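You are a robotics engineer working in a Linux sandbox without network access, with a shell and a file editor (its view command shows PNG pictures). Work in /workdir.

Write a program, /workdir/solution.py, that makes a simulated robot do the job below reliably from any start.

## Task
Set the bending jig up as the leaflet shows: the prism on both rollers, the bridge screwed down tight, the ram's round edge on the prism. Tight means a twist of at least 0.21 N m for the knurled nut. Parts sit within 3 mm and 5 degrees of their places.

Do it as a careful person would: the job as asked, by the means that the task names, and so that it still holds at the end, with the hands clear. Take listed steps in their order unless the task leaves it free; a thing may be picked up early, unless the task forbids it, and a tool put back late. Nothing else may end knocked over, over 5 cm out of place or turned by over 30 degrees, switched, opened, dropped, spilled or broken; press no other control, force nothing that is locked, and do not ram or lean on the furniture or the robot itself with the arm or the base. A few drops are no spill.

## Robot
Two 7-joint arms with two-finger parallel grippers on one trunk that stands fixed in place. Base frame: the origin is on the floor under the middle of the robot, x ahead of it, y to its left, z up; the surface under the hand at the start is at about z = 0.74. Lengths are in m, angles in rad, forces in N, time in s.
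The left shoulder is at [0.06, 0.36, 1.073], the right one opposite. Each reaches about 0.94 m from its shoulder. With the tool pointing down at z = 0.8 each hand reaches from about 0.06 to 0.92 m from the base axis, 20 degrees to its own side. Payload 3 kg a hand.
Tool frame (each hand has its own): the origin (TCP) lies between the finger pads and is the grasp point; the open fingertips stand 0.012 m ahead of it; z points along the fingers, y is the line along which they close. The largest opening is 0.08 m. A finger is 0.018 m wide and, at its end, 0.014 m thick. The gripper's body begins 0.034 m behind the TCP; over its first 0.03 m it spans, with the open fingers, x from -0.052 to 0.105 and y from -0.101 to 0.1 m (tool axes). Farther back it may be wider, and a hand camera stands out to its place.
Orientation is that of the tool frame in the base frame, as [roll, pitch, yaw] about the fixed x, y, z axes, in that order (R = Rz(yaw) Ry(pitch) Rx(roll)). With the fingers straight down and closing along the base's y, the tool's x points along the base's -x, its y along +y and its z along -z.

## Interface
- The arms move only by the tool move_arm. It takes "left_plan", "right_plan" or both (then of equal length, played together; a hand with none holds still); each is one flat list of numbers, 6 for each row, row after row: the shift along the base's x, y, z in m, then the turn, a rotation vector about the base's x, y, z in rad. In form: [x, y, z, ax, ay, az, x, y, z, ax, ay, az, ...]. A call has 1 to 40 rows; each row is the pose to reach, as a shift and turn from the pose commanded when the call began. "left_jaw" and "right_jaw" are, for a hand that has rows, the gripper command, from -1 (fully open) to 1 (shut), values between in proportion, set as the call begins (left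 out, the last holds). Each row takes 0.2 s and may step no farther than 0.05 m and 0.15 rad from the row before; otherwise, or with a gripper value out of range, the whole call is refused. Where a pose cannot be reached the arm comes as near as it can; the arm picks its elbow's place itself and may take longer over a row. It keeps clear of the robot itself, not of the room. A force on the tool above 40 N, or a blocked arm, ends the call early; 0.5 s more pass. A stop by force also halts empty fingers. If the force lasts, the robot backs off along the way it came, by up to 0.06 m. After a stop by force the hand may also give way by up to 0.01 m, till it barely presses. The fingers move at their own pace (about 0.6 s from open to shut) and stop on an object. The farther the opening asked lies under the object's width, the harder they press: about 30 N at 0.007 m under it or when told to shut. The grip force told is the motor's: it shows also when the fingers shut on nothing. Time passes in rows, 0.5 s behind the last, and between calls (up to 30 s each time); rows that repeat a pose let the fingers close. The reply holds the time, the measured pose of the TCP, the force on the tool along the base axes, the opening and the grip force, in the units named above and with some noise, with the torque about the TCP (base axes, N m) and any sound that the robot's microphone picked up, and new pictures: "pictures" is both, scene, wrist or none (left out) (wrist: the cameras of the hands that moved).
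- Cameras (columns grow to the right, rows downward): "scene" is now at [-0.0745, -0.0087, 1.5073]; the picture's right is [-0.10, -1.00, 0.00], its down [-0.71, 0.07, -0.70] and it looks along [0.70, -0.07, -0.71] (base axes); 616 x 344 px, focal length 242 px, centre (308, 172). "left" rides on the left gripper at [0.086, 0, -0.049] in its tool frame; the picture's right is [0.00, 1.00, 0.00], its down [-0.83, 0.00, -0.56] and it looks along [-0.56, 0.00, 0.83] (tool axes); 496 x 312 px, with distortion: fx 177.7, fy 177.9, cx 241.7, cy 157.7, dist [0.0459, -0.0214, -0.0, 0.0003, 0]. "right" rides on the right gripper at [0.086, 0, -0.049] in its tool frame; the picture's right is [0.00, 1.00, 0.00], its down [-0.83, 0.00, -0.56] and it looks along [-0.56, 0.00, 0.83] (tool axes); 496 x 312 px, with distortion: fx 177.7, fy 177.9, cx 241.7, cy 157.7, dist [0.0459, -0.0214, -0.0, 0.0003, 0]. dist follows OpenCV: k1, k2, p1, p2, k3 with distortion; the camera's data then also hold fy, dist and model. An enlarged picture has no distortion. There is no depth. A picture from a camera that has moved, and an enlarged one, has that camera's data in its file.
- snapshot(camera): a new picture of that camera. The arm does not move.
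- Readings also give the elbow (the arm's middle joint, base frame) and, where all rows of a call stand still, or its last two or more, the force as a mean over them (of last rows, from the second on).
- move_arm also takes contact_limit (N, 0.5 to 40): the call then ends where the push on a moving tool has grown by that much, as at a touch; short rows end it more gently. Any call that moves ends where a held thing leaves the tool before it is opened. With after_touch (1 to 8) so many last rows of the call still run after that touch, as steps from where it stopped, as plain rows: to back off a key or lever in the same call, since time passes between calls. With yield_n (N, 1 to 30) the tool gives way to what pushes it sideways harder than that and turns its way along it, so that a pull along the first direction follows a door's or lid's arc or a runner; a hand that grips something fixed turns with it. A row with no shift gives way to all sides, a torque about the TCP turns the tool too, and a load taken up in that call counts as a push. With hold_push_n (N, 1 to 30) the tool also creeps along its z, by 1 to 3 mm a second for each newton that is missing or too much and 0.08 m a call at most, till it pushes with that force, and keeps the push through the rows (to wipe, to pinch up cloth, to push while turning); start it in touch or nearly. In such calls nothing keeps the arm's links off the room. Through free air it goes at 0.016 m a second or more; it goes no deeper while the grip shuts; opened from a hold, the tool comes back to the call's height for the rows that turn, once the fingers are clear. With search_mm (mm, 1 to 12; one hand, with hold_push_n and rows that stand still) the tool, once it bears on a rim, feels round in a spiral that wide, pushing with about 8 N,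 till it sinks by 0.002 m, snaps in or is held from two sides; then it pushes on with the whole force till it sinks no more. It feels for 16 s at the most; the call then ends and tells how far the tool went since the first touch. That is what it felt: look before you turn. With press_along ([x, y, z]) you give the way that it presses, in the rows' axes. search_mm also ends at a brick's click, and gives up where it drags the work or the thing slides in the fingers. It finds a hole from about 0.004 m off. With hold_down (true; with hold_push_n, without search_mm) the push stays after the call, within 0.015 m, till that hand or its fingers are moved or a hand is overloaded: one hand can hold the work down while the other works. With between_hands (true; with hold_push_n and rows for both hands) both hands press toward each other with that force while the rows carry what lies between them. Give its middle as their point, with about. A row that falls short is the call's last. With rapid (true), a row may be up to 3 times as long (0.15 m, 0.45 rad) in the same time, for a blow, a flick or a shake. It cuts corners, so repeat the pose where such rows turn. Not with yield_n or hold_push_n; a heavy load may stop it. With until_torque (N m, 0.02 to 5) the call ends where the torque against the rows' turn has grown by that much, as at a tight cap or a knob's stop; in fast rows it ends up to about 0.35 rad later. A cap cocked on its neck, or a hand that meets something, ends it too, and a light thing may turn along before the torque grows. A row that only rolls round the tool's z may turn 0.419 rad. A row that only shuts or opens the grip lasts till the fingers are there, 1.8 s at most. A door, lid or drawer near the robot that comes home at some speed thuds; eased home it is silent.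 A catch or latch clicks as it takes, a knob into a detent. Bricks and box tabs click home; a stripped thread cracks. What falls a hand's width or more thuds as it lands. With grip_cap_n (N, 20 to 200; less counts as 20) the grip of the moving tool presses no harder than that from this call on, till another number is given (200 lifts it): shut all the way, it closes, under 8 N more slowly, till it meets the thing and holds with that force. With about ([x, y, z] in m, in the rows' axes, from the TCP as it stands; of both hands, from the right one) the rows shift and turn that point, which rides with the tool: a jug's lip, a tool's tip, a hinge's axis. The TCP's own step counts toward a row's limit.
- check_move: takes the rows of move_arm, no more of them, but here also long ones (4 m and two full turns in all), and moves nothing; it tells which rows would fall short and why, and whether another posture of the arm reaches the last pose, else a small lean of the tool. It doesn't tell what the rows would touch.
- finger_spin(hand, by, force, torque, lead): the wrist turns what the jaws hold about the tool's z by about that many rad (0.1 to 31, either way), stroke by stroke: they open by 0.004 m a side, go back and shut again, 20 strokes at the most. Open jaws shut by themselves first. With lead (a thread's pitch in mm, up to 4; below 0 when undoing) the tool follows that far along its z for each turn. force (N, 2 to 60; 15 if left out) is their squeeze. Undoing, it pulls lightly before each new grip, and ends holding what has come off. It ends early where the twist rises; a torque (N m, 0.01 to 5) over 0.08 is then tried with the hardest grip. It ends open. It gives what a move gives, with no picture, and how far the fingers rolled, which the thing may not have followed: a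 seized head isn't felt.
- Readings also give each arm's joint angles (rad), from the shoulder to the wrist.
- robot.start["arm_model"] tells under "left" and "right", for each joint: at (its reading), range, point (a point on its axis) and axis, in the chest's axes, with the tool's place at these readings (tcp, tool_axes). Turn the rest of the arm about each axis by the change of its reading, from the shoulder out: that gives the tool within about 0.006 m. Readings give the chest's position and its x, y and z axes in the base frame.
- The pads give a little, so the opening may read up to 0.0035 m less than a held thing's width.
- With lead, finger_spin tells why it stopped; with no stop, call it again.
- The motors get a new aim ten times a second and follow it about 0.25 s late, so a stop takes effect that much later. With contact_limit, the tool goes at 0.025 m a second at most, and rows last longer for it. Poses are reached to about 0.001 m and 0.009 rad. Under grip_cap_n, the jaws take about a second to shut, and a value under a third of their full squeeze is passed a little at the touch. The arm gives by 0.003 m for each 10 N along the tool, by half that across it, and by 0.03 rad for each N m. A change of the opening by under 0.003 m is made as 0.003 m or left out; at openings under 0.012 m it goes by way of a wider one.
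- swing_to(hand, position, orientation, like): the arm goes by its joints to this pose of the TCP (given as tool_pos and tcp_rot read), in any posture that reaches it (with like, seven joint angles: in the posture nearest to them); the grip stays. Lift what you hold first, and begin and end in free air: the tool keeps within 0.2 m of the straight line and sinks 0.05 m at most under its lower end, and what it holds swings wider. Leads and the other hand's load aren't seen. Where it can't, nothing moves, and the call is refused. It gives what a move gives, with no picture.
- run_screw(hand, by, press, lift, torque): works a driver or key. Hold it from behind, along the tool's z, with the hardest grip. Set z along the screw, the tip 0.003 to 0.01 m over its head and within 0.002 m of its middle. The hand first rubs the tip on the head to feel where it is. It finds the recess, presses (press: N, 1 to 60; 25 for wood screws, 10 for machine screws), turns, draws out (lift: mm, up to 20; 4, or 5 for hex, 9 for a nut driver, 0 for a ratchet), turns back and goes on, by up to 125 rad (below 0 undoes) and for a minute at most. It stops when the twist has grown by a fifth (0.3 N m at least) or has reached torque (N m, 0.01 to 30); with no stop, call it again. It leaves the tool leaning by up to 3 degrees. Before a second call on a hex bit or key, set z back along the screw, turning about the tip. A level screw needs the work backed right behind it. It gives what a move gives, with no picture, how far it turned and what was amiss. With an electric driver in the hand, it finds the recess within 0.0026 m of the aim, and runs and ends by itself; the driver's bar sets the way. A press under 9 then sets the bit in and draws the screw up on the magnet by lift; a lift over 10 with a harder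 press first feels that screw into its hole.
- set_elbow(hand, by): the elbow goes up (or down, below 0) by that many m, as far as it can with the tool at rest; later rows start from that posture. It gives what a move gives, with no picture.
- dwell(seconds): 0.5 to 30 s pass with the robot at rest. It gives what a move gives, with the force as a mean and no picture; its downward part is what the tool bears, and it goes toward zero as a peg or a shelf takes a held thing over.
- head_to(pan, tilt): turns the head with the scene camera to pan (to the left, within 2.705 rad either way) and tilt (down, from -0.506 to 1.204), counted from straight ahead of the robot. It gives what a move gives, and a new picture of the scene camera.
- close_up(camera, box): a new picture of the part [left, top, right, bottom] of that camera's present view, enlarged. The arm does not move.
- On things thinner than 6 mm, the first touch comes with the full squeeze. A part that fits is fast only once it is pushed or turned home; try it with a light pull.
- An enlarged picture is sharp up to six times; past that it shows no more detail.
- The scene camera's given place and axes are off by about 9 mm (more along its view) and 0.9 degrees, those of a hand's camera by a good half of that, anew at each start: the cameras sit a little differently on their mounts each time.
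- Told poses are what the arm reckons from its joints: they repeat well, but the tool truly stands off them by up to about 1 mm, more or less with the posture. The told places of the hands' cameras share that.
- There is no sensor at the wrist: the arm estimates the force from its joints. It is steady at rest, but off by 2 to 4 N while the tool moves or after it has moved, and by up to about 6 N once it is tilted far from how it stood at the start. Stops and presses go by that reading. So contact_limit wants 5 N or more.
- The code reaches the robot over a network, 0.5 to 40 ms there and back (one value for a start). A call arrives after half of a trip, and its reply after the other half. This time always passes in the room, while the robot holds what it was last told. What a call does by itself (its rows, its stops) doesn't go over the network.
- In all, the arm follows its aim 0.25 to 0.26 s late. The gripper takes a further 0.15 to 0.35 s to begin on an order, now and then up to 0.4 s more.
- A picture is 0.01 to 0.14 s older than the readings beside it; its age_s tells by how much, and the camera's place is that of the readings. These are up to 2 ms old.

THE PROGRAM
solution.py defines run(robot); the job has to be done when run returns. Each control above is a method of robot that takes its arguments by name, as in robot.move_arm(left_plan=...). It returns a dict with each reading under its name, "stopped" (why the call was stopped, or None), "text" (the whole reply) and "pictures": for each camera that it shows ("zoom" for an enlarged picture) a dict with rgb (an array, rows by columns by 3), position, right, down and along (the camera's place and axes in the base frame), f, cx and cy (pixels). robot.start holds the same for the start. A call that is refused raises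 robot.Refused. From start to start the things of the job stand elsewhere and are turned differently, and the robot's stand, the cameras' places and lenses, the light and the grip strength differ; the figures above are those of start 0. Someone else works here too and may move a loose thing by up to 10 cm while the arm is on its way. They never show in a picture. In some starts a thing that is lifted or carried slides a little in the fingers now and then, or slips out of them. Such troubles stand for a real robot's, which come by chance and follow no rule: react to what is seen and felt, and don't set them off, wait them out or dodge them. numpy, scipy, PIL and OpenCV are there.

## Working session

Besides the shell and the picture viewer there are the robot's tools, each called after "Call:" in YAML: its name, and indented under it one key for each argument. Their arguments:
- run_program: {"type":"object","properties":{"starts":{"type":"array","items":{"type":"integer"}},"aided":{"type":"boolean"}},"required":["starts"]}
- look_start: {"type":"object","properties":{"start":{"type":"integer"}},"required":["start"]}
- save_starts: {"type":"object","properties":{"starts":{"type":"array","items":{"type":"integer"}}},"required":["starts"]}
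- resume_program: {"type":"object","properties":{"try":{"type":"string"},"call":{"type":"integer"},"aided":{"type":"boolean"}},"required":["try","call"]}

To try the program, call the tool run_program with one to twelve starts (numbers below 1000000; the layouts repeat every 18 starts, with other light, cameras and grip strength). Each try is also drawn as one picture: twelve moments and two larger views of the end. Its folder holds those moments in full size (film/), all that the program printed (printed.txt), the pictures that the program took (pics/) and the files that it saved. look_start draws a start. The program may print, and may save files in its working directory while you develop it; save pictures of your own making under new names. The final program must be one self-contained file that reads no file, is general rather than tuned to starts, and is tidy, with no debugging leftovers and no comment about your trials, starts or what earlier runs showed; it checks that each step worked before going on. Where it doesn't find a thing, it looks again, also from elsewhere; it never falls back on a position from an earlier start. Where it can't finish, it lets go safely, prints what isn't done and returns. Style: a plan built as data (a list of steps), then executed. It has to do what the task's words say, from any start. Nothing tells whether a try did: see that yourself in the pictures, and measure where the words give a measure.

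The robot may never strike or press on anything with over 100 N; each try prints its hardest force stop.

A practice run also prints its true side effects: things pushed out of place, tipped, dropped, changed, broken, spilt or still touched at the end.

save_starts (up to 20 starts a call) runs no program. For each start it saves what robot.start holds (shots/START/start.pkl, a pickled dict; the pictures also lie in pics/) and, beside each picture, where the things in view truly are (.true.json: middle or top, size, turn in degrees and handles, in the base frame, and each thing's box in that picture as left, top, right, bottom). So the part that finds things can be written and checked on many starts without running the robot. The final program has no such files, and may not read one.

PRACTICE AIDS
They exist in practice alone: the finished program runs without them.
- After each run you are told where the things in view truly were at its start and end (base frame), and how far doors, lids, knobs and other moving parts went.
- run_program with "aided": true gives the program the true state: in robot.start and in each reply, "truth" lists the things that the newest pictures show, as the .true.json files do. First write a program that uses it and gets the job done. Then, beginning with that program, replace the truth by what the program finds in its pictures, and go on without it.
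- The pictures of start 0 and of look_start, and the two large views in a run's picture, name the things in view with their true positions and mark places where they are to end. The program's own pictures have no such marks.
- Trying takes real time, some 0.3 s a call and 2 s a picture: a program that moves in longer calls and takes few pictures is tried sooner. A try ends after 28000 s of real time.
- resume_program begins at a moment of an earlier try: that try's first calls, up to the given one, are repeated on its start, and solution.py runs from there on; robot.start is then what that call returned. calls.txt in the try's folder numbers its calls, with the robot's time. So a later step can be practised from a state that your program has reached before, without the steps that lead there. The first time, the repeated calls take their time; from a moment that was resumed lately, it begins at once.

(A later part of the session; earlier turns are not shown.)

Call:
run_program:
  starts: [0,2,3,4,6,7,9,10]
  aided: true

```text
start 0: the program ran to its end; ended at 690 s after 346 calls; force stops 0; side effects: none; picture: runs/043_start0/film.png
truly, at the start (base frame, m): support roller middle [0.646, 0.282, 0.761], turned -101.0 degrees; support roller middle [0.635, 0.222, 0.761], turned -101.0 degrees; concrete prism middle [0.63, -0.34, 0.76], turned 69.0 degrees; blue bridge middle [0.751, -0.205, 0.749], turned 106.0 degrees; loading ram middle [0.535, -0.081, 0.75], turned -71.0 degrees; knurled nut middle [0.53, 0.081, 0.747], turned -88.0 degrees; knurled nut middle [0.815, 0.137, 0.747], turned 62.0 degrees; parts board middle [0.675, 0.245, 0.75], turned -101.0 degrees; wooden holder middle [0.793, -0.3, 0.754], turned -90.0 degrees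; bending jig base middle [0.758, -0.01, 0.81], turned -90.0 degrees
truly, at the end (base frame, m): support roller middle [0.873, -0.066, 0.745], turned -14.0 degrees; support roller middle [0.759, -0.06, 0.78], turned -90.0 degrees; concrete prism middle [0.63, -0.34, 0.76], turned 69.0 degrees; blue bridge middle [0.751, -0.205, 0.749], turned 106.0 degrees; loading ram middle [0.535, -0.081, 0.75], turned -71.0 degrees; knurled nut middle [0.53, 0.081, 0.747], turned -88.0 degrees; knurled nut middle [0.815, 0.137, 0.747], turned 62.0 degrees
lay the left roller in its saddle: the roller can't be taken where it lies
lay the left roller in its saddle: no roller is in sight
Not done: lay the left roller in its saddle; take the hands clear

start 2: the program ran to its end; ended at 598 s after 308 calls; force stops 0; side effects: none; picture: runs/043_start2/film.png
truly, at the start (base frame, m): support roller middle [0.586, 0.299, 0.761], turned -105.0 degrees; support roller middle [0.57, 0.239, 0.761], turned -105.0 degrees; concrete prism middle [0.431, -0.095, 0.76], turned 49.0 degrees; blue bridge middle [0.567, -0.286, 0.749], turned -65.0 degrees; loading ram middle [0.722, -0.158, 0.75], turned -151.0 degrees; knurled nut middle [0.652, 0.328, 0.752], turned 175.0 degrees; knurled nut middle [0.639, -0.097, 0.747], turned 94.0 degrees; parts board middle [0.612, 0.26, 0.75], turned -105.0 degrees; wooden holder middle [0.693, -0.25, 0.754], turned -90.0 degrees; bending jig base middle [0.658, 0.04, 0.81], turned -90.0 degrees; leaflet middle [0.853, 0.144, 0.873], turned -91.0 degrees
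truly, at the end (base frame, m): support roller middle [0.645, 0.068, 0.763], turned -76.0 degrees; support roller middle [0.658, -0.01, 0.78], turned -90.0 degrees; concrete prism middle [0.431, -0.095, 0.76], turned 49.0 degrees; blue bridge middle [0.567, -0.286, 0.749], turned -65.0 degrees; loading ram middle [0.722, -0.158, 0.75], turned -151.0 degrees; knurled nut middle [0.652, 0.329, 0.752], turned 174.0 degrees; knurled nut middle [0.639, -0.097, 0.747], turned 94.0 degrees; parts board middle [0.612, 0.261, 0.75], turned -105.0 degrees
lay the left roller in its saddle: the roller isn't where it was
lay the left roller in its saddle: no roller is in sight
lay the left roller in its saddle: the right arm stopped on its way (stopped in row 9 (right hand): the arm wa
lay the left roller in its saddle: the right arm stopped on its way (stopped in row 3 (right hand): the arm wa
let go and take the hands clear: the right arm stopped on its way (stopped in row 4 (right hand): the arm was 
let go and take the hands clear: the right arm stopped on its way (stopped in row 3 (right hand): the arm was 
let go and take the hands clear: the right arm stopped on its way (stopped in row 3 (right hand): the arm was 
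Not done: lay the left roller in its saddle; take the hands clear

start 3: the program ran to its end; ended at 660 s after 336 calls; force stops 0; side effects: none; picture: runs/043_start3/film.png
truly, at the start (base frame, m): support roller middle [0.526, 0.283, 0.761], turned -102.0 degrees; support roller middle [0.514, 0.223, 0.761], turned -102.0 degrees; concrete prism middle [0.467, -0.214, 0.76], turned 149.0 degrees; blue bridge middle [0.787, -0.173, 0.749], turned 37.0 degrees; loading ram middle [0.488, -0.067, 0.75], turned -2.0 degrees; knurled nut middle [0.53, -0.002, 0.747], turned 13.0 degrees; knurled nut middle [0.59, 0.284, 0.755], turned 22.0 degrees; parts board middle [0.554, 0.246, 0.75], turned -102.0 degrees; wooden holder middle [0.693, -0.3, 0.754], turned -90.0 degrees; bending jig base middle [0.658, -0.01, 0.81], turned -90.0 degrees
truly, at the end (base frame, m): support roller middle [0.657, 0.06, 0.772], turned 161.0 degrees; support roller middle [0.659, -0.06, 0.78], turned -90.0 degrees; concrete prism middle [0.467, -0.214, 0.76], turned 149.0 degrees; blue bridge middle [0.787, -0.173, 0.749], turned 37.0 degrees; loading ram middle [0.488, -0.067, 0.75], turned -2.0 degrees; knurled nut middle [0.53, -0.002, 0.747], turned 13.0 degrees; knurled nut middle [0.59, 0.284, 0.755], turned 22.0 degrees; parts board middle [0.554, 0.246, 0.75], turned -102.0 degrees; wooden holder middle [0.693, -0.3, 0.754], turned -90.0 degrees
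lay the left roller in its saddle: no roller is in sight
Not done: lay the left roller in its saddle; take the hands clear

start 4: the program ran to its end; ended at 1036 s after 607 calls; force stops 0; side effects: none; picture: runs/043_start4/film.png
truly, at the start (base frame, m): support roller middle [0.532, 0.209, 0.761], turned -113.0 degrees; support roller middle [0.508, 0.152, 0.761], turned -113.0 degrees; concrete prism middle [0.475, -0.028, 0.76], turned -47.0 degrees; blue bridge middle [0.595, -0.322, 0.749], turned -158.0 degrees; loading ram middle [0.793, -0.027, 0.75], turned 101.0 degrees; knurled nut middle [0.712, 0.206, 0.747], turned -151.0 degrees; knurled nut middle [0.772, 0.101, 0.747], turned -149.0 degrees; parts board middle [0.552, 0.167, 0.75], turned -113.0 degrees; bending jig base middle [0.658, -0.06, 0.81], turned -90.0 degrees; wooden holder middle [0.693, -0.35, 0.754], turned -90.0 degrees
truly, at the end (base frame, m): support roller middle [0.663, -0.125, 0.777], turned 56.0 degrees; support roller middle [0.42, -0.3, 0.745], turned -75.0 degrees; concrete prism middle [0.475, -0.028, 0.76], turned -47.0 degrees; blue bridge middle [0.595, -0.322, 0.749], turned -158.0 degrees; loading ram middle [0.793, -0.027, 0.75], turned 101.0 degrees; knurled nut middle [0.712, 0.206, 0.747], turned -151.0 degrees; knurled nut middle [0.772, 0.101, 0.747], turned -149.0 degrees; wooden holder middle [0.693, -0.35, 0.754], turned -90.0 degrees
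lay the right roller in its saddle: the roller doesn't come to rest over its seat
lay the right roller in its saddle: the roller doesn't go in
Not done: lay the right roller in its saddle; lay the left roller in its saddle; take the hands clear

start 6: the program ran to its end; ended at 680 s after 352 calls; force stops 0; side effects: none; picture: runs/043_start6/film.png
truly, at the start (base frame, m): support roller middle [0.725, 0.157, 0.761], turned -87.0 degrees; support roller middle [0.728, 0.095, 0.761], turned -87.0 degrees; concrete prism middle [0.623, -0.101, 0.76], turned -78.0 degrees; blue bridge middle [0.548, -0.275, 0.749], turned -138.0 degrees; loading ram middle [0.812, -0.295, 0.75], turned 126.0 degrees; knurled nut middle [0.845, 0.143, 0.75], turned -76.0 degrees; knurled nut middle [0.632, 0.077, 0.747], turned 93.0 degrees; bending jig base middle [0.758, -0.11, 0.81], turned -90.0 degrees; wooden holder middle [0.793, -0.4, 0.754], turned -90.0 degrees; parts board middle [0.761, 0.128, 0.75], turned -87.0 degrees
truly, at the end (base frame, m): support roller middle [0.759, -0.16, 0.78], turned -90.0 degrees; concrete prism middle [0.623, -0.101, 0.76], turned -78.0 degrees; blue bridge middle [0.548, -0.275, 0.749], turned -138.0 degrees; loading ram middle [0.812, -0.295, 0.75], turned 126.0 degrees; knurled nut middle [0.845, 0.143, 0.75], turned -76.0 degrees; knurled nut middle [0.632, 0.077, 0.747], turned 93.0 degrees
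lay the left roller in its saddle: no roller is in sight
Not done: lay the left roller in its saddle; take the hands clear

start 7: the program ran to its end; ended at 467 s after 217 calls; force stops 0; side effects: none; picture: runs/043_start7/film.png
truly, at the start (base frame, m): support roller middle [0.676, 0.234, 0.761], turned -81.0 degrees; support roller middle [0.686, 0.174, 0.761], turned -81.0 degrees; concrete prism middle [0.625, -0.239, 0.76], turned -38.0 degrees; blue bridge middle [0.461, -0.289, 0.749], turned 37.0 degrees; loading ram middle [0.768, -0.218, 0.75], turned 62.0 degrees; knurled nut middle [0.431, 0.034, 0.747], turned 140.0 degrees; knurled nut middle [0.661, 0.092, 0.747], turned -124.0 degrees; parts board middle [0.716, 0.209, 0.75], turned -81.0 degrees; wooden holder middle [0.693, -0.35, 0.754], turned -90.0 degrees; bending jig base middle [0.658, -0.06, 0.81], turned -90.0 degrees
truly, at the end (base frame, m): support roller middle [0.656, -0.011, 0.78], turned -91.0 degrees; support roller middle [0.655, -0.11, 0.78], turned -91.0 degrees; concrete prism middle [0.625, -0.239, 0.76], turned -38.0 degrees; blue bridge middle [0.461, -0.289, 0.749], turned 37.0 degrees; loading ram middle [0.768, -0.218, 0.75], turned 62.0 degrees; knurled nut middle [0.431, 0.034, 0.747], turned 140.0 degrees; knurled nut middle [0.661, 0.092, 0.747], turned -124.0 degrees; wooden holder middle [0.693, -0.35, 0.754], turned -90.0 degrees
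The jig is set up.

start 9: the program ran to its end; ended at 959 s after 417 calls; force stops 0; side effects: none; picture: runs/043_start9/film.png
truly, at the start (base frame, m): support roller middle [0.7, 0.343, 0.761], turned -90.0 degrees; support roller middle [0.7, 0.282, 0.761], turned -90.0 degrees; concrete prism middle [0.629, -0.151, 0.76], turned 98.0 degrees; blue bridge middle [0.804, -0.114, 0.749], turned -96.0 degrees; loading ram middle [0.529, -0.093, 0.75], turned -45.0 degrees; knurled nut middle [0.587, 0.162, 0.747], turned 35.0 degrees; knurled nut middle [0.609, 0.412, 0.747], turned -28.0 degrees; wooden holder middle [0.743, -0.2, 0.754], turned -90.0 degrees; bending jig base middle [0.708, 0.09, 0.81], turned -90.0 degrees; parts board middle [0.735, 0.312, 0.75], turned -90.0 degrees
truly, at the end (base frame, m): support roller middle [0.73, 0.108, 0.763], turned 29.0 degrees; support roller middle [0.709, 0.04, 0.78], turned -90.0 degrees; concrete prism middle [0.629, -0.151, 0.76], turned 98.0 degrees; blue bridge middle [0.804, -0.114, 0.749], turned -96.0 degrees; loading ram middle [0.529, -0.093, 0.75], turned -45.0 degrees; knurled nut middle [0.587, 0.162, 0.747], turned 35.0 degrees; knurled nut middle [0.609, 0.412, 0.747], turned -28.0 degrees
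lay the right roller in its saddle: the roller doesn't sit right
lay the left roller in its saddle: the roller isn't where it was
lay the left roller in its saddle: the roller isn't where it was
Not done: lay the left roller in its saddle; take the hands clear

start 10: the program ran to its end; ended at 2170 s after 816 calls; force stops 0; side effects: none; picture: runs/043_start10/film.png
truly, at the start (base frame, m): support roller middle [0.645, 0.287, 0.761], turned -103.0 degrees; support roller middle [0.632, 0.227, 0.761], turned -103.0 degrees; concrete prism middle [0.498, -0.177, 0.76], turned 72.0 degrees; blue bridge middle [0.633, -0.182, 0.749], turned 80.0 degrees; loading ram middle [0.668, -0.413, 0.75], turned 95.0 degrees; knurled nut middle [0.462, 0.264, 0.747], turned -79.0 degrees; knurled nut middle [0.712, 0.119, 0.747], turned -12.0 degrees; parts board middle [0.673, 0.249, 0.75], turned -103.0 degrees; wooden holder middle [0.693, -0.3, 0.754], turned -90.0 degrees; bending jig base middle [0.658, -0.01, 0.81], turned -90.0 degrees; leaflet middle [0.91, 0.015, 0.873], turned -94.0 degrees
truly, at the end (base frame, m): support roller middle [0.666, -0.043, 0.763], turned -86.0 degrees; support roller middle [0.663, -0.061, 0.78], turned -88.0 degrees; concrete prism middle [0.498, -0.177, 0.76], turned 72.0 degrees; blue bridge middle [0.633, -0.182, 0.749], turned 80.0 degrees; loading ram middle [0.668, -0.413, 0.75], turned 95.0 degrees; knurled nut middle [0.462, 0.264, 0.747], turned -79.0 degrees; knurled nut middle [0.712, 0.119, 0.747], turned -12.0 degrees; wooden holder middle [0.693, -0.3, 0.754], turned -90.0 degrees; parts board middle [0.673, 0.251, 0.75], turned -103.0 degrees
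lay the left roller in its saddle: no roller is in sight
lay the left roller in its saddle: the roller can't be taken where it lies
lay the left roller in its saddle: no roller is in sight
lay the left roller in its saddle: the roller isn't where it was
lay the left roller in its saddle: the roller can't be taken where it lies
Not done: lay the left roller in its saddle; take the hands clear
```

```bash
cd /workdir && wc -l src/*.py && cat src/a_geom.py src/b_models.py
```

```text
   476 src/a_geom.py
   174 src/b_models.py
   198 src/c_find.py
   303 src/d_arm.py
   269 src/e_choose.py
   270 src/f_look.py
   366 src/g_job.py
  2056 total
import contextlib
import heapq
import itertools
from functools import cached_property, lru_cache
from typing import NamedTuple

import cv2
import numpy as np
from scipy.optimize import least_squares
from scipy.spatial import ConvexHull
from scipy.spatial.transform import Rotation

HANDS = ("left", "right")
X, Y, Z = np.eye(3)
LEVEL = 0.74
RANGE = np.array([[0.2, -0.62], [1.12, 0.62]])
deg = np.radians


# ---------------------------------------------------------------- frames

def frame(p=(0, 0, 0), R=None):
    T = np.eye(4)
    T[:3, 3] = p
    if R is not None:
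        T[:3, :3] = R
    return T


def rot(vector):
    return cv2.Rodrigues(np.asarray(vector, float))[0]


def rotvec(R):
    return Rotation.from_matrix(R[:3, :3]).as_rotvec()


def turn(axis, angle):
    return frame(R=rot(np.multiply(axis, angle)))


def shift(x=0.0, y=0.0, z=0.0):
    return frame((x, y, z))


def twist(v):
    return frame(v[:3], rot(v[3:]))


def inv(T):
    return frame(-T[:3, :3].T @ T[:3, 3], T[:3, :3].T)


def apply(T, points):
    return np.asarray(points, float) @ T[:3, :3].T + T[:3, 3]


def unit(v):
    return v / np.maximum(np.linalg.norm(v, axis=-1, keepdims=True), 1e-12)


def heading(v):
    return np.arctan2(v[1], v[0])


def angle_between(a, b):
    return np.arccos(np.clip(unit(a) @ unit(b), -1, 1))


def apart(A, B):
    """Distance and angle between two frames."""
    return np.linalg.norm(A[:3, 3] - B[:3, 3]), np.linalg.norm(rotvec(A[:3, :3] @ B[:3, :3].T))


def between(A, B, s):
    w = rotvec(B[:3, :3] @ A[:3, :3].T)
    return frame(A[:3, 3] + s * (B[:3, 3] - A[:3, 3]), rot(s * w) @ A[:3, :3])


DOWN = frame(R=np.diag([-1.0, 1.0, -1.0]))


def tool_pose(p, yaw=0.0, lean=(0, 0, 0)):
    """The tool with its fingers down, leant by a rotation vector and then turned about the vertical."""
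    return frame(p, rot(yaw * Z) @ rot(lean)) @ DOWN


def yaw_and_lean(T):
    R = (T @ DOWN)[:3, :3]
    lean = unit(np.cross(Z, R[:, 2])) * angle_between(Z, R[:, 2])
    yaw = heading((rot(-lean) @ R)[:, 0])
    return yaw, rot(-yaw * Z) @ lean


def line(A, B, step=0.04):
    distance, angle = apart(A, B)
    n = int(max(distance / step, angle / 0.13)) + 1
    return [between(A, B, (i + 1) / n) for i in range(n)]


def raised(T, z):
    return shift(z=z - T[2, 3]) @ T


# ---------------------------------------------------------------- shapes

def ring(radius, z, n=16):
    a = np.arange(n) * 2 * np.pi / n
    return np.c_[radius * np.cos(a), radius * np.sin(a), np.full(n, z)]


def corners(xs, ys, zs):
    return np.array(list(itertools.product(xs, ys, zs)), float)


class Shape:
    """Convex solids, which hide and collide, and the lines that a camera sees of them."""

    def __init__(self):
        self.solids, self.tips, self.lines, self.seams, self.circles, self.cones = [], [], [], [], [], []

    def solid(self, points, drawn=True):
        hull = ConvexHull(points)
        _, first, face = np.unique(np.round(hull.equations, 5) + 0.0, axis=0, return_index=True,
                                   return_inverse=True)
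        self.solids.append((hull.equations[first], hull.points[hull.simplices]))
        self.tips.append(hull.points[hull.vertices])
        for i, (corner, others) in enumerate(zip(hull.simplices, hull.neighbors)):
            for k, j in enumerate(others):
                ends, normals = hull.points[np.delete(corner, k)], hull.equations[[i, j], :3]
                if drawn and j > i and normals[0] @ normals[1] < 0.8:
                    self.lines.append(ends)
                elif drawn and j > i and normals[0] @ normals[1] < 0.999:
                    self.seams.append((ends, normals))
        return self

    def box(self, xs, ys, zs, drawn=True):
        return self.solid(corners(xs, ys, zs), drawn)

    def round(self, profile, at=np.eye(4), drawn=True, rims=None):
        """A convex solid of revolution about the z of `at`, from (radius, z) pairs."""
        self.solid(apply(at, np.vstack([ring(r, z) for r, z in profile])), False)
        if drawn:
            self.circles += [(at, r, z) for i, (r, z) in enumerate(profile) if rims is None or i in rims]
            self.cones += [(at, a[0], a[1], b[1]) for a, b in zip(profile, profile[1:]) if a[0] == b[0]]
        return self

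    def circle(self, radius, z, at=np.eye(4)):
        self.circles.append((at, radius, z))
        return self

    def polyline(self, points):
        self.lines += [np.array(pair, float) for pair in zip(points, points[1:])]
        return self

    @cached_property
    def vertices(self):
        return np.vstack(self.tips)

    @cached_property
    def bounds(self):
        return np.array([self.vertices.min(axis=0), self.vertices.max(axis=0)])

    @cached_property
    def middle(self):
        return self.bounds.mean(axis=0)

    @cached_property
    def hull(self):
        return corners(*self.bounds.T)

    @cached_property
    def planes(self):
        sizes = [len(p) for p, _ in self.solids]
        return np.vstack([p for p, _ in self.solids]), np.cumsum([0] + sizes[:-1])

    @cached_property
    def skin(self):
        """Points all over the surface."""
        points, step = [], max(0.003, np.ptp(self.bounds, axis=0).max() / 50)
        for a, b, c in np.vstack([t for _, t in self.solids]):
            a, b, c = max(((a, b, c), (b, c, a), (c, a, b)), key=lambda t: -np.linalg.norm(t[1] - t[2]))
            nu, nv = (int(np.linalg.norm(d) / step * 1.5) + 2 for d in (b - a, c - b))
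            u, v = np.mgrid[0:1:nu * 1j, 0:1:nv * 1j].reshape(2, -1, 1)
            points.append(a + u * (b - a) + u * v * (c - b))
        points = np.vstack(points)
        return np.vstack([self.vertices, points[np.unique(np.round(points / step), axis=0, return_index=True)[1]]])

    def distance(self, points):
        """A lower bound of each point's distance; below zero inside."""
        planes, starts = self.planes
        return np.maximum.reduceat(points @ planes[:, :3].T + planes[:, 3], starts, axis=1).min(axis=1)

    def hides(self, eye, points, inset=0.0004):
        """Which points have a solid between them and the eye."""
        planes, starts = self.planes
        near = planes[:, :3] @ eye + planes[:, 3] + inset
        far = points @ planes[:, :3].T + planes[:, 3] + inset
        t = near / np.where(near == far, 1e-12, near - far)
        enter = np.where(near > 0, np.where(far > 0, 2.0, t), 0.0)
        leave = np.where((near <= 0) & (far > 0), t, 1.0)
        return (np.maximum.reduceat(enter, starts, axis=1) < np.minimum.reduceat(leave, starts, axis=1)).any(axis=1)

    def outline(self, eye, step):
        """Points and directions of the lines that are seen from the eye."""
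        lines, points, ways = list(self.lines), [], []
        lines += [ends for ends, normals in self.seams if np.prod(normals @ (eye - ends[0])) < 0]
        for at, r, z0, z1 in self.cones:
            e = apply(inv(at), eye)
            spread = np.arccos(min(1.0, r / max(np.hypot(e[0], e[1]), 1e-9)))
            for a in (heading(e) - spread, heading(e) + spread):
                lines.append(apply(at, [[r * np.cos(a), r * np.sin(a), z] for z in (z0, z1)]))
        for a, b in lines:
            n = int(np.linalg.norm(b - a) / step)
            points.append(a + (b - a) * (np.arange(n)[:, None] + 0.5) / max(n, 1))
            ways.append(np.tile(unit(b - a), (n, 1)))
        for at, r, z in self.circles:
            rim = ring(r, z, max(6, int(2 * np.pi * r / step)))
            points.append(apply(at, rim))
            ways.append(unit(np.cross(Z, rim)) @ at[:3, :3].T)
        points, ways = np.vstack(points), np.vstack(ways)
        seen = ~self.hides(eye, points) if self.solids else np.ones(len(points), bool)
        return points[seen], ways[seen]


# ---------------------------------------------------------------- pictures

class Mount:
    """How a camera truly sits, against its told place, and the tint that it gives the table."""

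    def __init__(self):
        self.pose, self.table = np.eye(4), np.zeros(3)


class View:
    """A picture with its camera's geometry, and the means to enlarge it round some points."""

    def __init__(self, picture, mount, closer=None):
        self.rgb = np.asarray(picture["rgb"])
        self.smooth = cv2.GaussianBlur(self.rgb.astype(np.float32), (0, 0), 0.7)
        axes = np.column_stack([picture[k] for k in ("right", "down", "along")])
        self.told = frame(picture["position"], Rotation.from_matrix(axes).as_matrix())
        self.mount, self.tool, self.hand, self.closer = mount, None, [], closer
        self.focal = np.array([picture["f"], picture.get("fy", picture["f"])])
        self.centre = np.array([picture["cx"], picture["cy"]]) - 0.5
        self.dist = picture.get("dist", (0.0, 0.0))[:2]
        self.size = np.array(self.rgb.shape[1::-1])

    @property
    def pose(self):
        return self.told @ self.mount.pose

    def project(self, points):
        q = apply(inv(self.pose), points)
        xy = q[..., :2] / np.maximum(q[..., 2:], 1e-3)
        r2 = np.minimum((xy ** 2).sum(axis=-1, keepdims=True), 3.0)
        return xy * (1 + self.dist[0] * r2 + self.dist[1] * r2 ** 2) * self.focal + self.centre

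    def rays(self, pixels):
        bent = xy = (np.asarray(pixels, float) - self.centre) / self.focal
        for _ in range(6):
            r2 = np.minimum((xy ** 2).sum(axis=-1, keepdims=True), 3.0)
            xy = bent / (1 + self.dist[0] * r2 + self.dist[1] * r2 ** 2)
        return np.concatenate([xy, np.ones_like(xy[..., :1])], axis=-1) @ self.pose[:3, :3].T

    def on_level(self, pixels, z):
        rays, eye = self.rays(pixels), self.pose[:3, 3]
        return eye + rays * (z - eye[2]) / np.minimum(rays[..., 2:], -1e-3)

    def inside(self, pixels, border=2):
        return ((pixels > border) & (pixels < self.size - 1 - border)).all(axis=-1)

    def tints(self, pixels):
        """Red and blue against green, and brightness: all as logarithms, and against the table's."""
        light = np.log(self.sample(pixels) + 2)
        return light @ np.array([[1, 0, 1 / 3], [-1, -1, 1 / 3], [0, 1, 1 / 3]]) - self.mount.table

    def pixel_size(self, point):
        return max(apply(inv(self.pose), point)[2], 0.03) / self.focal[0]

    def sample(self, pixels, image=None):
        flat = pixels.astype(np.float32).reshape(len(pixels), -1, 2)
        image = self.smooth if image is None else image
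        values = cv2.remap(image, flat, None, cv2.INTER_LINEAR, borderMode=cv2.BORDER_REPLICATE)
        return values.reshape(pixels.shape[:-1] + image.shape[2:])


class Camera:
    def __init__(self, robot, name):
        self.robot, self.name, self.mount = robot, name, Mount()
        self.whole = View(robot.start["pictures"][name], self.mount)
        pixels = self.whole.project(corners(np.linspace(*RANGE[:, 0], 60), np.linspace(*RANGE[:, 1], 100), (LEVEL,)))
        tints = self.whole.tints(pixels[self.whole.inside(pixels)])
        pallor = tints[:, 0] + tints[:, 1]
        self.mount.table = np.median(tints[pallor < np.percentile(pallor, 15) + 0.05], axis=0)

    def take(self, points=None, told=None):
        """A new picture: all that the camera sees, or enlarged round the points."""
        if points is None:
            return View(self.robot.snapshot(camera=self.name)["pictures"][self.name], self.mount, self.take)
        if told is not None:
            self.whole.told = told
        full = self.whole.size
        pixels = np.clip(self.whole.project(points), 0, full)
        size = full * np.clip(((np.ptp(pixels, axis=0) + 8) / full).max(), 1 / 5, 1)
        corner = np.clip((pixels.min(axis=0) + pixels.max(axis=0) - size) / 2, 0, full - size)
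        box = [int(round(v)) for v in (*corner, *(corner + size))]
        return View(self.robot.close_up(camera=self.name, box=box)["pictures"]["zoom"], self.mount, self.take)


class Thing:
    def __init__(self, kind, shape, pose):
        self.kind, self.shape, self.pose = kind, shape, pose
        self.seat, self.views, self.checked = None, [], False

    @property
    def place(self):
        return self.pose[:3, 3]

    @property
    def middle(self):
        return apply(self.pose, self.shape.middle)

    @property
    def hull(self):
        return apply(self.pose, self.shape.hull)

    @property
    def surroundings(self):
        return self.middle + 1.3 * (self.hull - self.middle)

    @property
    def bottom(self):
        return apply(self.pose, self.shape.vertices)[:, 2].min()

    @property
    def aloft(self):
        """Whether it lies higher than anything but the jig could hold it."""
        return self.bottom > LEVEL + 0.03

    def at(self, pose):
        return Thing(self.kind, self.shape, pose)

    def distance(self, points):
        return self.shape.distance(apply(inv(self.pose), points))

    def hides(self, eye, points, inset=-0.001):
        back = inv(self.pose)
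        return self.shape.hides(apply(back, eye), apply(back, points), inset)


class Seated(Thing):
    """A part that sits in the jig, and so goes with it."""

    def __init__(self, kind, jig, seat):
        self.kind, self.shape, self.jig, self.seat = kind, SHAPES[kind], jig, seat

    @property
    def pose(self):
        return self.jig.pose @ self.seat


class Edges:
    """A thing's lines in a view, and the picture's steps of colour across them."""

    def __init__(self, view, thing, reach, screens=(), spacing=5):
        self.view, self.thing = view, thing
        eye = view.pose[:3, 3]
        self.scale = view.pixel_size(thing.place)
        points, ways = thing.shape.outline(apply(inv(thing.pose), eye), spacing * self.scale)
        world = apply(thing.pose, points)
        pixels = view.project(world)
        along = view.project(apply(thing.pose, points + 1e-4 * ways)) - pixels
        keep = view.inside(pixels, 3) & (np.linalg.norm(along, axis=1) > 0.25e-4 / self.scale)
        if thing.kind == "ram":
            keep &= world[:, 2] > LEVEL + 0.008  # steel mirrors the table, so its lowest lines don't show
        for screen in screens:
            if screen is not thing and keep.any():
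                keep[keep] = ~screen.hides(eye, world[keep])
        self.points, self.pixels, along = points[keep], pixels[keep], unit(along[keep])
        self.normals = along[:, ::-1] * (1, -1)
        self.reach = int(np.clip(reach / self.scale, 3, 120))
        self.steps = np.zeros((0, 2 * self.reach + 1))
        if keep.any():
            across = np.arange(-self.reach - 1, self.reach + 2)[None, :, None] * self.normals[:, None]
            colour = sum(view.sample(self.pixels[:, None] + across + k * along[:, None]) for k in (-1.5, 0, 1.5)) / 3
            light = 40 + colour.mean(axis=2)
            change = np.linalg.norm(colour[:, 2:] - colour[:, :-2], axis=2) / light[:, 1:-1]
            self.steps = change / (change + 0.1)

    def offsets(self):
        """How far each line has moved across itself since the picture was sampled, in pixels."""
        moved = self.view.project(apply(self.thing.pose, self.points)) - self.pixels
        return (moved * self.normals).sum(axis=1)

    def nearest(self, offsets, width):
        """The likeliest step near each offset, and its weight."""
        s = self.steps
        peak = (s[:, 1:-1] >= s[:, :-2]) & (s[:, 1:-1] > s[:, 2:]) & (s[:, 1:-1] > 0.25)
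        bend = np.minimum(s[:, :-2] - 2 * s[:, 1:-1] + s[:, 2:], -1e-6)
        where = np.arange(1 - self.reach, self.reach) + np.clip(0.5 * (s[:, :-2] - s[:, 2:]) / bend, -0.5, 0.5)
        weight = peak * s[:, 1:-1] ** 2 / (1 + ((where - offsets[:, None]) / width) ** 2) ** 2
        best = np.arange(len(s)), weight.argmax(axis=1)
        return where[best], weight[best]

    def borne_out(self):
        """Which of the lines' points lie on a step of the picture."""
        if not len(self.points):
            return []
        offsets, width = self.offsets(), max(1.2, 0.0005 / self.scale)
        where, weight = self.nearest(offsets, width)
        return (weight > 0) & (np.abs(where - offsets) < width)


def supports(edges):
    """For each view, the share of the lines that it bears out."""
    points = [np.concatenate([e.borne_out() for e in same]) for _, same in itertools.groupby(edges, lambda e: e.view)]
    return [float(p.sum() / max(len(p), 1)) for p in points]


class Freedom:
    """Ways in which a pose may change: twists in the frame `about`, scaled to what is expected."""

    def __init__(self, owner, spread, about=None):
        self.owner, self.first = owner, owner.pose.copy()
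        self.about = self.first if about is None else about
        self.twists = np.diag(np.asarray(spread, float))[np.flatnonzero(spread)]
        self.value = np.zeros(len(self.twists))

    def set(self, value):
        self.value = np.array(value, float)
        self.owner.pose = self.about @ twist(self.value @ self.twists) @ inv(self.about) @ self.first


def slopes(edges, freedoms):
    """The offsets of all lines, and how they change with each freedom."""
    base, columns = np.concatenate([e.offsets() for e in edges]), []
    for freedom in freedoms:
        value = freedom.value
        for step in 0.01 * np.eye(len(value)):
            freedom.set(value + step)
            columns.append((np.concatenate([e.offsets() for e in edges]) - base) / 0.01)
        freedom.set(value)
    return base, np.column_stack(columns)


def fit(pairs, freedoms, widths=(0.002, 0.001, 0.0005, 0.0003)):
    """Moves the poses till the lines of each (view, thing, screens) lie on the picture's; gives their edges."""
    for width in widths:
        edges = [Edges(view, thing, 3 * width, screens) for view, thing, screens in pairs]
        used = [e for e in edges if len(e.points)]
        for _ in range(4 if used else 0):
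            base, J = slopes(used, freedoms)
            parts = np.split(base, np.cumsum([len(e.points) for e in used])[:-1])
            found = [e.nearest(o, max(0.8, width / e.scale)) for e, o in zip(used, parts)]
            where, weight = (np.concatenate(v) for v in zip(*found))
            value = np.concatenate([f.value for f in freedoms])
            JW = J.T * weight * 0.1
            value += np.linalg.solve(JW @ J + np.eye(len(value)), JW @ (where - base) - value)
            for f, v in zip(freedoms, np.split(value, np.cumsum([len(f.value) for f in freedoms])[:-1])):
                f.set(v)
    return edges


def best_fit(pairs, freedom, starts, widths, least=0.0):
    """The best of some fits from within a freedom's spread; it gives up if the first has less support than `least`."""
    results = []
    for k, start in enumerate(np.random.default_rng(0).uniform(-1, 1, (starts, len(freedom.value)))):
        freedom.set(start * (k > 0))
        support = supports(fit(pairs, [freedom], widths))
        results.append((np.mean(support) - 0.004 * freedom.value @ freedom.value, freedom.value, support))
        if min(support) > 0.9 or (k == 0 and max(support) < least):
            break
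    _, value, support = max(results, key=lambda r: r[0])
    freedom.set(value)
    return support


# ---------------------------------------------------------------- the things of the job
# Each lies in its own frame with z up from its underside. The jig's x runs along the prism, its y along the bridge.

POST_Y, SPAN_X, CHANNEL_Y = 0.048, 0.05, -0.035
ROLLER_Z, PRISM_Z, BRIDGE_Z, NUT_Z, RAM_Z, STUD_Z = 0.0348, 0.0445, 0.1043, 0.1223, 0.0845, 0.14
CAMERA = frame((0.086, 0, -0.0485), rot(-0.5975 * Y) @ rot(np.pi / 2 * Z))


def rectangle(x, y, z):
    return [(-x, -y, z), (x, -y, z), (x, y, z), (-x, y, z), (-x, -y, z)]


def jig_shape():
    s = Shape().box((-0.095, 0.095), (-0.065, 0.065), (0, 0.016))
    for k in (-1, 1):
        post, x = shift(y=k * POST_Y), k * SPAN_X
        s.round([(0.0089, 0.016), (0.0089, BRIDGE_Z)], post, rims=[1])
        s.round([(0.005, BRIDGE_Z), (0.005, 0.1213)], post, rims=[0])
        s.round([(0.004, 0.1213), (0.004, 0.138), (0.003, STUD_Z)], post, rims=[2])
        s.box((x - 0.004, x + 0.004), (-0.024, 0.024), (0.016, 0.034))
        for j in (-1, 1):
            s.box((x - 0.011, x + 0.011), (j * 0.0308, j * 0.034), (0.016, 0.042))
            s.box((x - 0.011, x + 0.011), (j * 0.024, j * 0.0308), (0.016, 0.034))
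            for i in (-1, 1):
                s.box((x + i * 0.0056, x + i * 0.011), (j * 0.024, j * 0.0308), (0.034, 0.042))
        for px, py in ((0.072, 0.024), (0.072, -0.024), (0.084, 0)):
            s.round([(0.003, 0.016), (0.003, 0.0527), (0.0012, 0.0543)], shift(k * px, py), rims=[1])
    return s


def board_shape():
    s = Shape().box((-0.07, 0.07), (-0.075, 0.075), (0, 0.0078))
    for y in (CHANNEL_Y - 0.022, CHANNEL_Y + 0.022):
        s.box((-0.055, 0.055), (y - 0.003, y + 0.003), (0.0078, 0.0157))
        for x in (-0.038, -0.022, 0.022, 0.038):
            s.box((x - 0.002, x + 0.002), (y - 0.003, y + 0.003), (0.0157, 0.02), drawn=False)
    for x in (-0.03, 0.03):
        s.round([(0.003, 0.0078), (0.003, 0.015)], shift(x, 0.045))
    return s


def roller_shape(sides=True):
    profile, at = [(0.0045, -0.03), (0.005, -0.0294), (0.005, 0.0294), (0.0045, 0.03)], shift(z=0.005) @ turn(X, np.pi / 2)
    s = Shape().round(profile, at)
    s.cones *= sides
    return s


def bridge_shape():
    s = Shape().box((-0.016, 0.016), (-0.063, 0.063), (0, 0.018))
    for z in (0, 0.018):
        s.polyline(rectangle(0.008, 0.0226, z)).circle(0.0054, z, shift(y=POST_Y)).circle(0.0054, z, shift(y=-POST_Y))
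    return s


def ram_shape():
    nose = [(0.005 * np.cos(a), 0.005 - 0.005 * np.sin(a)) for a in np.linspace(0.2, np.pi / 2, 5)]
    side = [(k * x, z) for x, z in [(0.0068, 0.062), (0.0068, 0.012)] + nose for k in (-1, 1)]
    s = Shape().solid(np.array([(x, y, z) for x, z in side for y in (-0.0218, 0.0218)]))
    return s.round([(0.012, 0.062), (0.012, 0.0743), (0.009, 0.0773)])


def nut_shape():
    s = Shape().round([(0.0138, 0.005), (0.0138, 0.015)]).round([(0.008, 0), (0.008, 0.005)], rims=[0])
    return s.circle(0.0042, 0.015).circle(0.0042, 0)


SHAPES = {
    "jig": jig_shape(),
    "board": board_shape(),
    "holder": Shape().box((-0.025, 0.025), (-0.04, 0.04), (0, 0.028)).polyline(rectangle(0.008, 0.023, 0.028)),
    "leaflet": Shape().solid(np.vstack([corners((-0.21, 0.21), (-0.094, 0.094), (0,)),
                                        corners((-0.21, 0.21), (0,), (0.265,))])),
    "roller": roller_shape(),
    "prism": Shape().box((-0.08, 0.08), (-0.02, 0.02), (0, 0.04)),
    "bridge": bridge_shape(),
    "nut": nut_shape(),
    "ram": ram_shape(),
}


def body_shape(side):
    """The gripper without its fingers, with the camera and the wrist's plug and lug, in the tool's frame."""
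    s = Shape().solid(np.vstack([corners((-0.016, 0.016), (-0.095, 0.095), (-0.034,)),
                                 corners((-0.02, 0.02), (-0.101, 0.101), (-0.04, -0.1))]), False)
    s.box((-0.052, -0.028), (-0.016, 0.016), (-0.081, -0.044), False)
    s.solid(apply(CAMERA, corners((-0.015, 0.015), (-0.014, 0.014), (-0.028, 0.002))), False)
    s.solid(np.vstack([corners((0.025,), (-0.006, 0.006), (-0.104, -0.088)),
                       corners((0.08,), (-0.006, 0.006), (-0.08, -0.064))]), False)
    s.round([(0.032, -0.11), (0.032, -0.09)], drawn=False).round([(0.045, -0.19), (0.045, -0.11)], drawn=False)
    for lug in (turn(Z, 0), turn(Z, -np.pi / 4)):
        s.solid(apply(lug, corners((-0.024, 0.024), (0, side * 0.097), (-0.145, -0.11))), False)
    return s.box((-0.015, 0.015), (0, -side * 0.104), (-0.128, -0.1), False)


@lru_cache(64)
def finger_shape(gap):
    """Both fingers at an opening; the lines are the dark pads' edges that the hand's camera sees."""
    s, g = Shape(), gap / 2
    for k in (-1, 1):
        inner, root, outer = k * (g + np.array([0.0005, 0.008, 0.0089]))
        s.box((-0.0088, 0.0088), (k * g, k * (g + 0.0142)), (-0.006, 0.012), False)
        s.solid(np.vstack([corners((-0.0088, 0.0088), (root, k * (g + 0.0142)), (-0.006,)),
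                           corners((-0.0105, 0.0105), (k * (g + 0.01), k * (g + 0.026)), (-0.023, -0.034))]), False)
        s.polyline([(0.0088, inner, 0.0087), (0.0088, outer, 0.0087), (0.0088, outer, -0.006)])
        s.polyline([(x, y, -0.0061) for x, y in ((0.0088, inner), (0.0088, root), (-0.0088, root), (-0.0088, inner))])
    return s


PALM = Shape().box((-0.016, 0.016), (-0.095, 0.095), (-0.05, -0.034), False)


class Handling(NamedTuple):
    """How a part is held and put in."""
    holds: list  # points between the pads, each with the line along which they close and the part's width there
    makeshifts: list  # more of them, only good for moving it on the table
    presses: list  # points over which fingertips may bear on it to slide it
    alike: list  # the turns that leave the part as it was
    back: float  # how far the tool's origin stays behind the point that is held
    entry: float  # how high over its seat it is clear of the jig
    release: float = 0.0  # how high over its seat it is let go
    press: float = 0.004  # how much farther the hand goes to feel it bear
    rest: float = 0.0  # how high over its seat it then stays

    @property
    def rise(self):
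        return self.entry - self.release + 0.012


def spins(axis, step, through=(0, 0, 0)):
    return np.array([frame(through) @ turn(axis, a) @ inv(frame(through)) for a in deg(np.arange(0, 360, step))])


def products(first, second):
    return (np.asarray(first)[:, None] @ np.asarray(second)[None]).reshape(-1, 4, 4)


HANDLING = {
    "roller": Handling(holds=[((0, 0, 0.005), T[:3, 0], 0.01) for T in spins(Y, 10)[:18]],
                       makeshifts=[((x, 0, 0.005), Y, 0.06) for x in (0, -0.006, 0.006)]
                       + [((0, y, 0.005), T[:3, 0], 0.01) for y in (-0.02, 0.02) for T in spins(Y, 20)[:9]],
                       presses=[(0, 0, 0.005)], alike=products(spins(Z, 180), spins(Y, 10, (0, 0, 0.005))),
                       back=0.0085, entry=0.013),
    "prism": Handling(holds=[((x, 0, 0.02), Y, 0.04) for x in (-0.031, 0.031)], makeshifts=[((0, 0, 0.02), Y, 0.04)],
                      presses=corners((0, -0.045, 0.045), (0,), (0.02,)), alike=spins(Z, 180),
                      back=0.008, entry=0.016),
    "bridge": Handling(holds=[((0, y, 0.009), X, 0.032) for y in (0, -0.012, 0.012)],
                       makeshifts=[((0, y, 0.009), X, 0.032) for y in (-0.03, 0.03)],
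                       presses=corners((0,), (-0.034, 0.034, -0.056, 0.056), (0.009,)), alike=spins(Z, 180),
                       back=0.007, entry=0.041),
    "nut": Handling(holds=[((0, 0, 0.01), T[:3, 0], 0.0276) for T in spins(Z, 15)[:12]], makeshifts=[],
                    presses=[(0, 0, 0.01)], alike=spins(Z, 15),
                    back=0.005, entry=0.0225, release=0.0082, rest=0.0075),
    "ram": Handling(holds=[((0, 0, 0.0608), Y, 0.0436)], makeshifts=[((0, 0, z), Y, 0.0436) for z in (0.025, 0.042)],
                    presses=corners((0,), (0, -0.01, 0.01), (0.033,)), alike=spins(Z, 180),
                    back=0.0035, entry=0.044, release=0.0035, press=0.0),
}


TURNS = {"nut": spins(Z, 1), "roller": products(spins(Z, 180), spins(Y, 1, (0, 0, 0.005)))}
THIN = {"bridge": Z, "ram": X}


def on_edge(part):
    """Whether a flat part stands on a narrow side."""
    return part.kind in THIN and abs(part.pose[2, :3] @ THIN[part.kind]) < 0.3


def aligned(kind, pose, like):
    """Of the poses in which a thing looks the same, the one that is turned least from another."""
    poses = pose @ TURNS.get(kind, spins(Z, 180))
    return poses[np.argmax((poses[:, :3, :3] * like[:3, :3]).sum(axis=(1, 2)))]
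```

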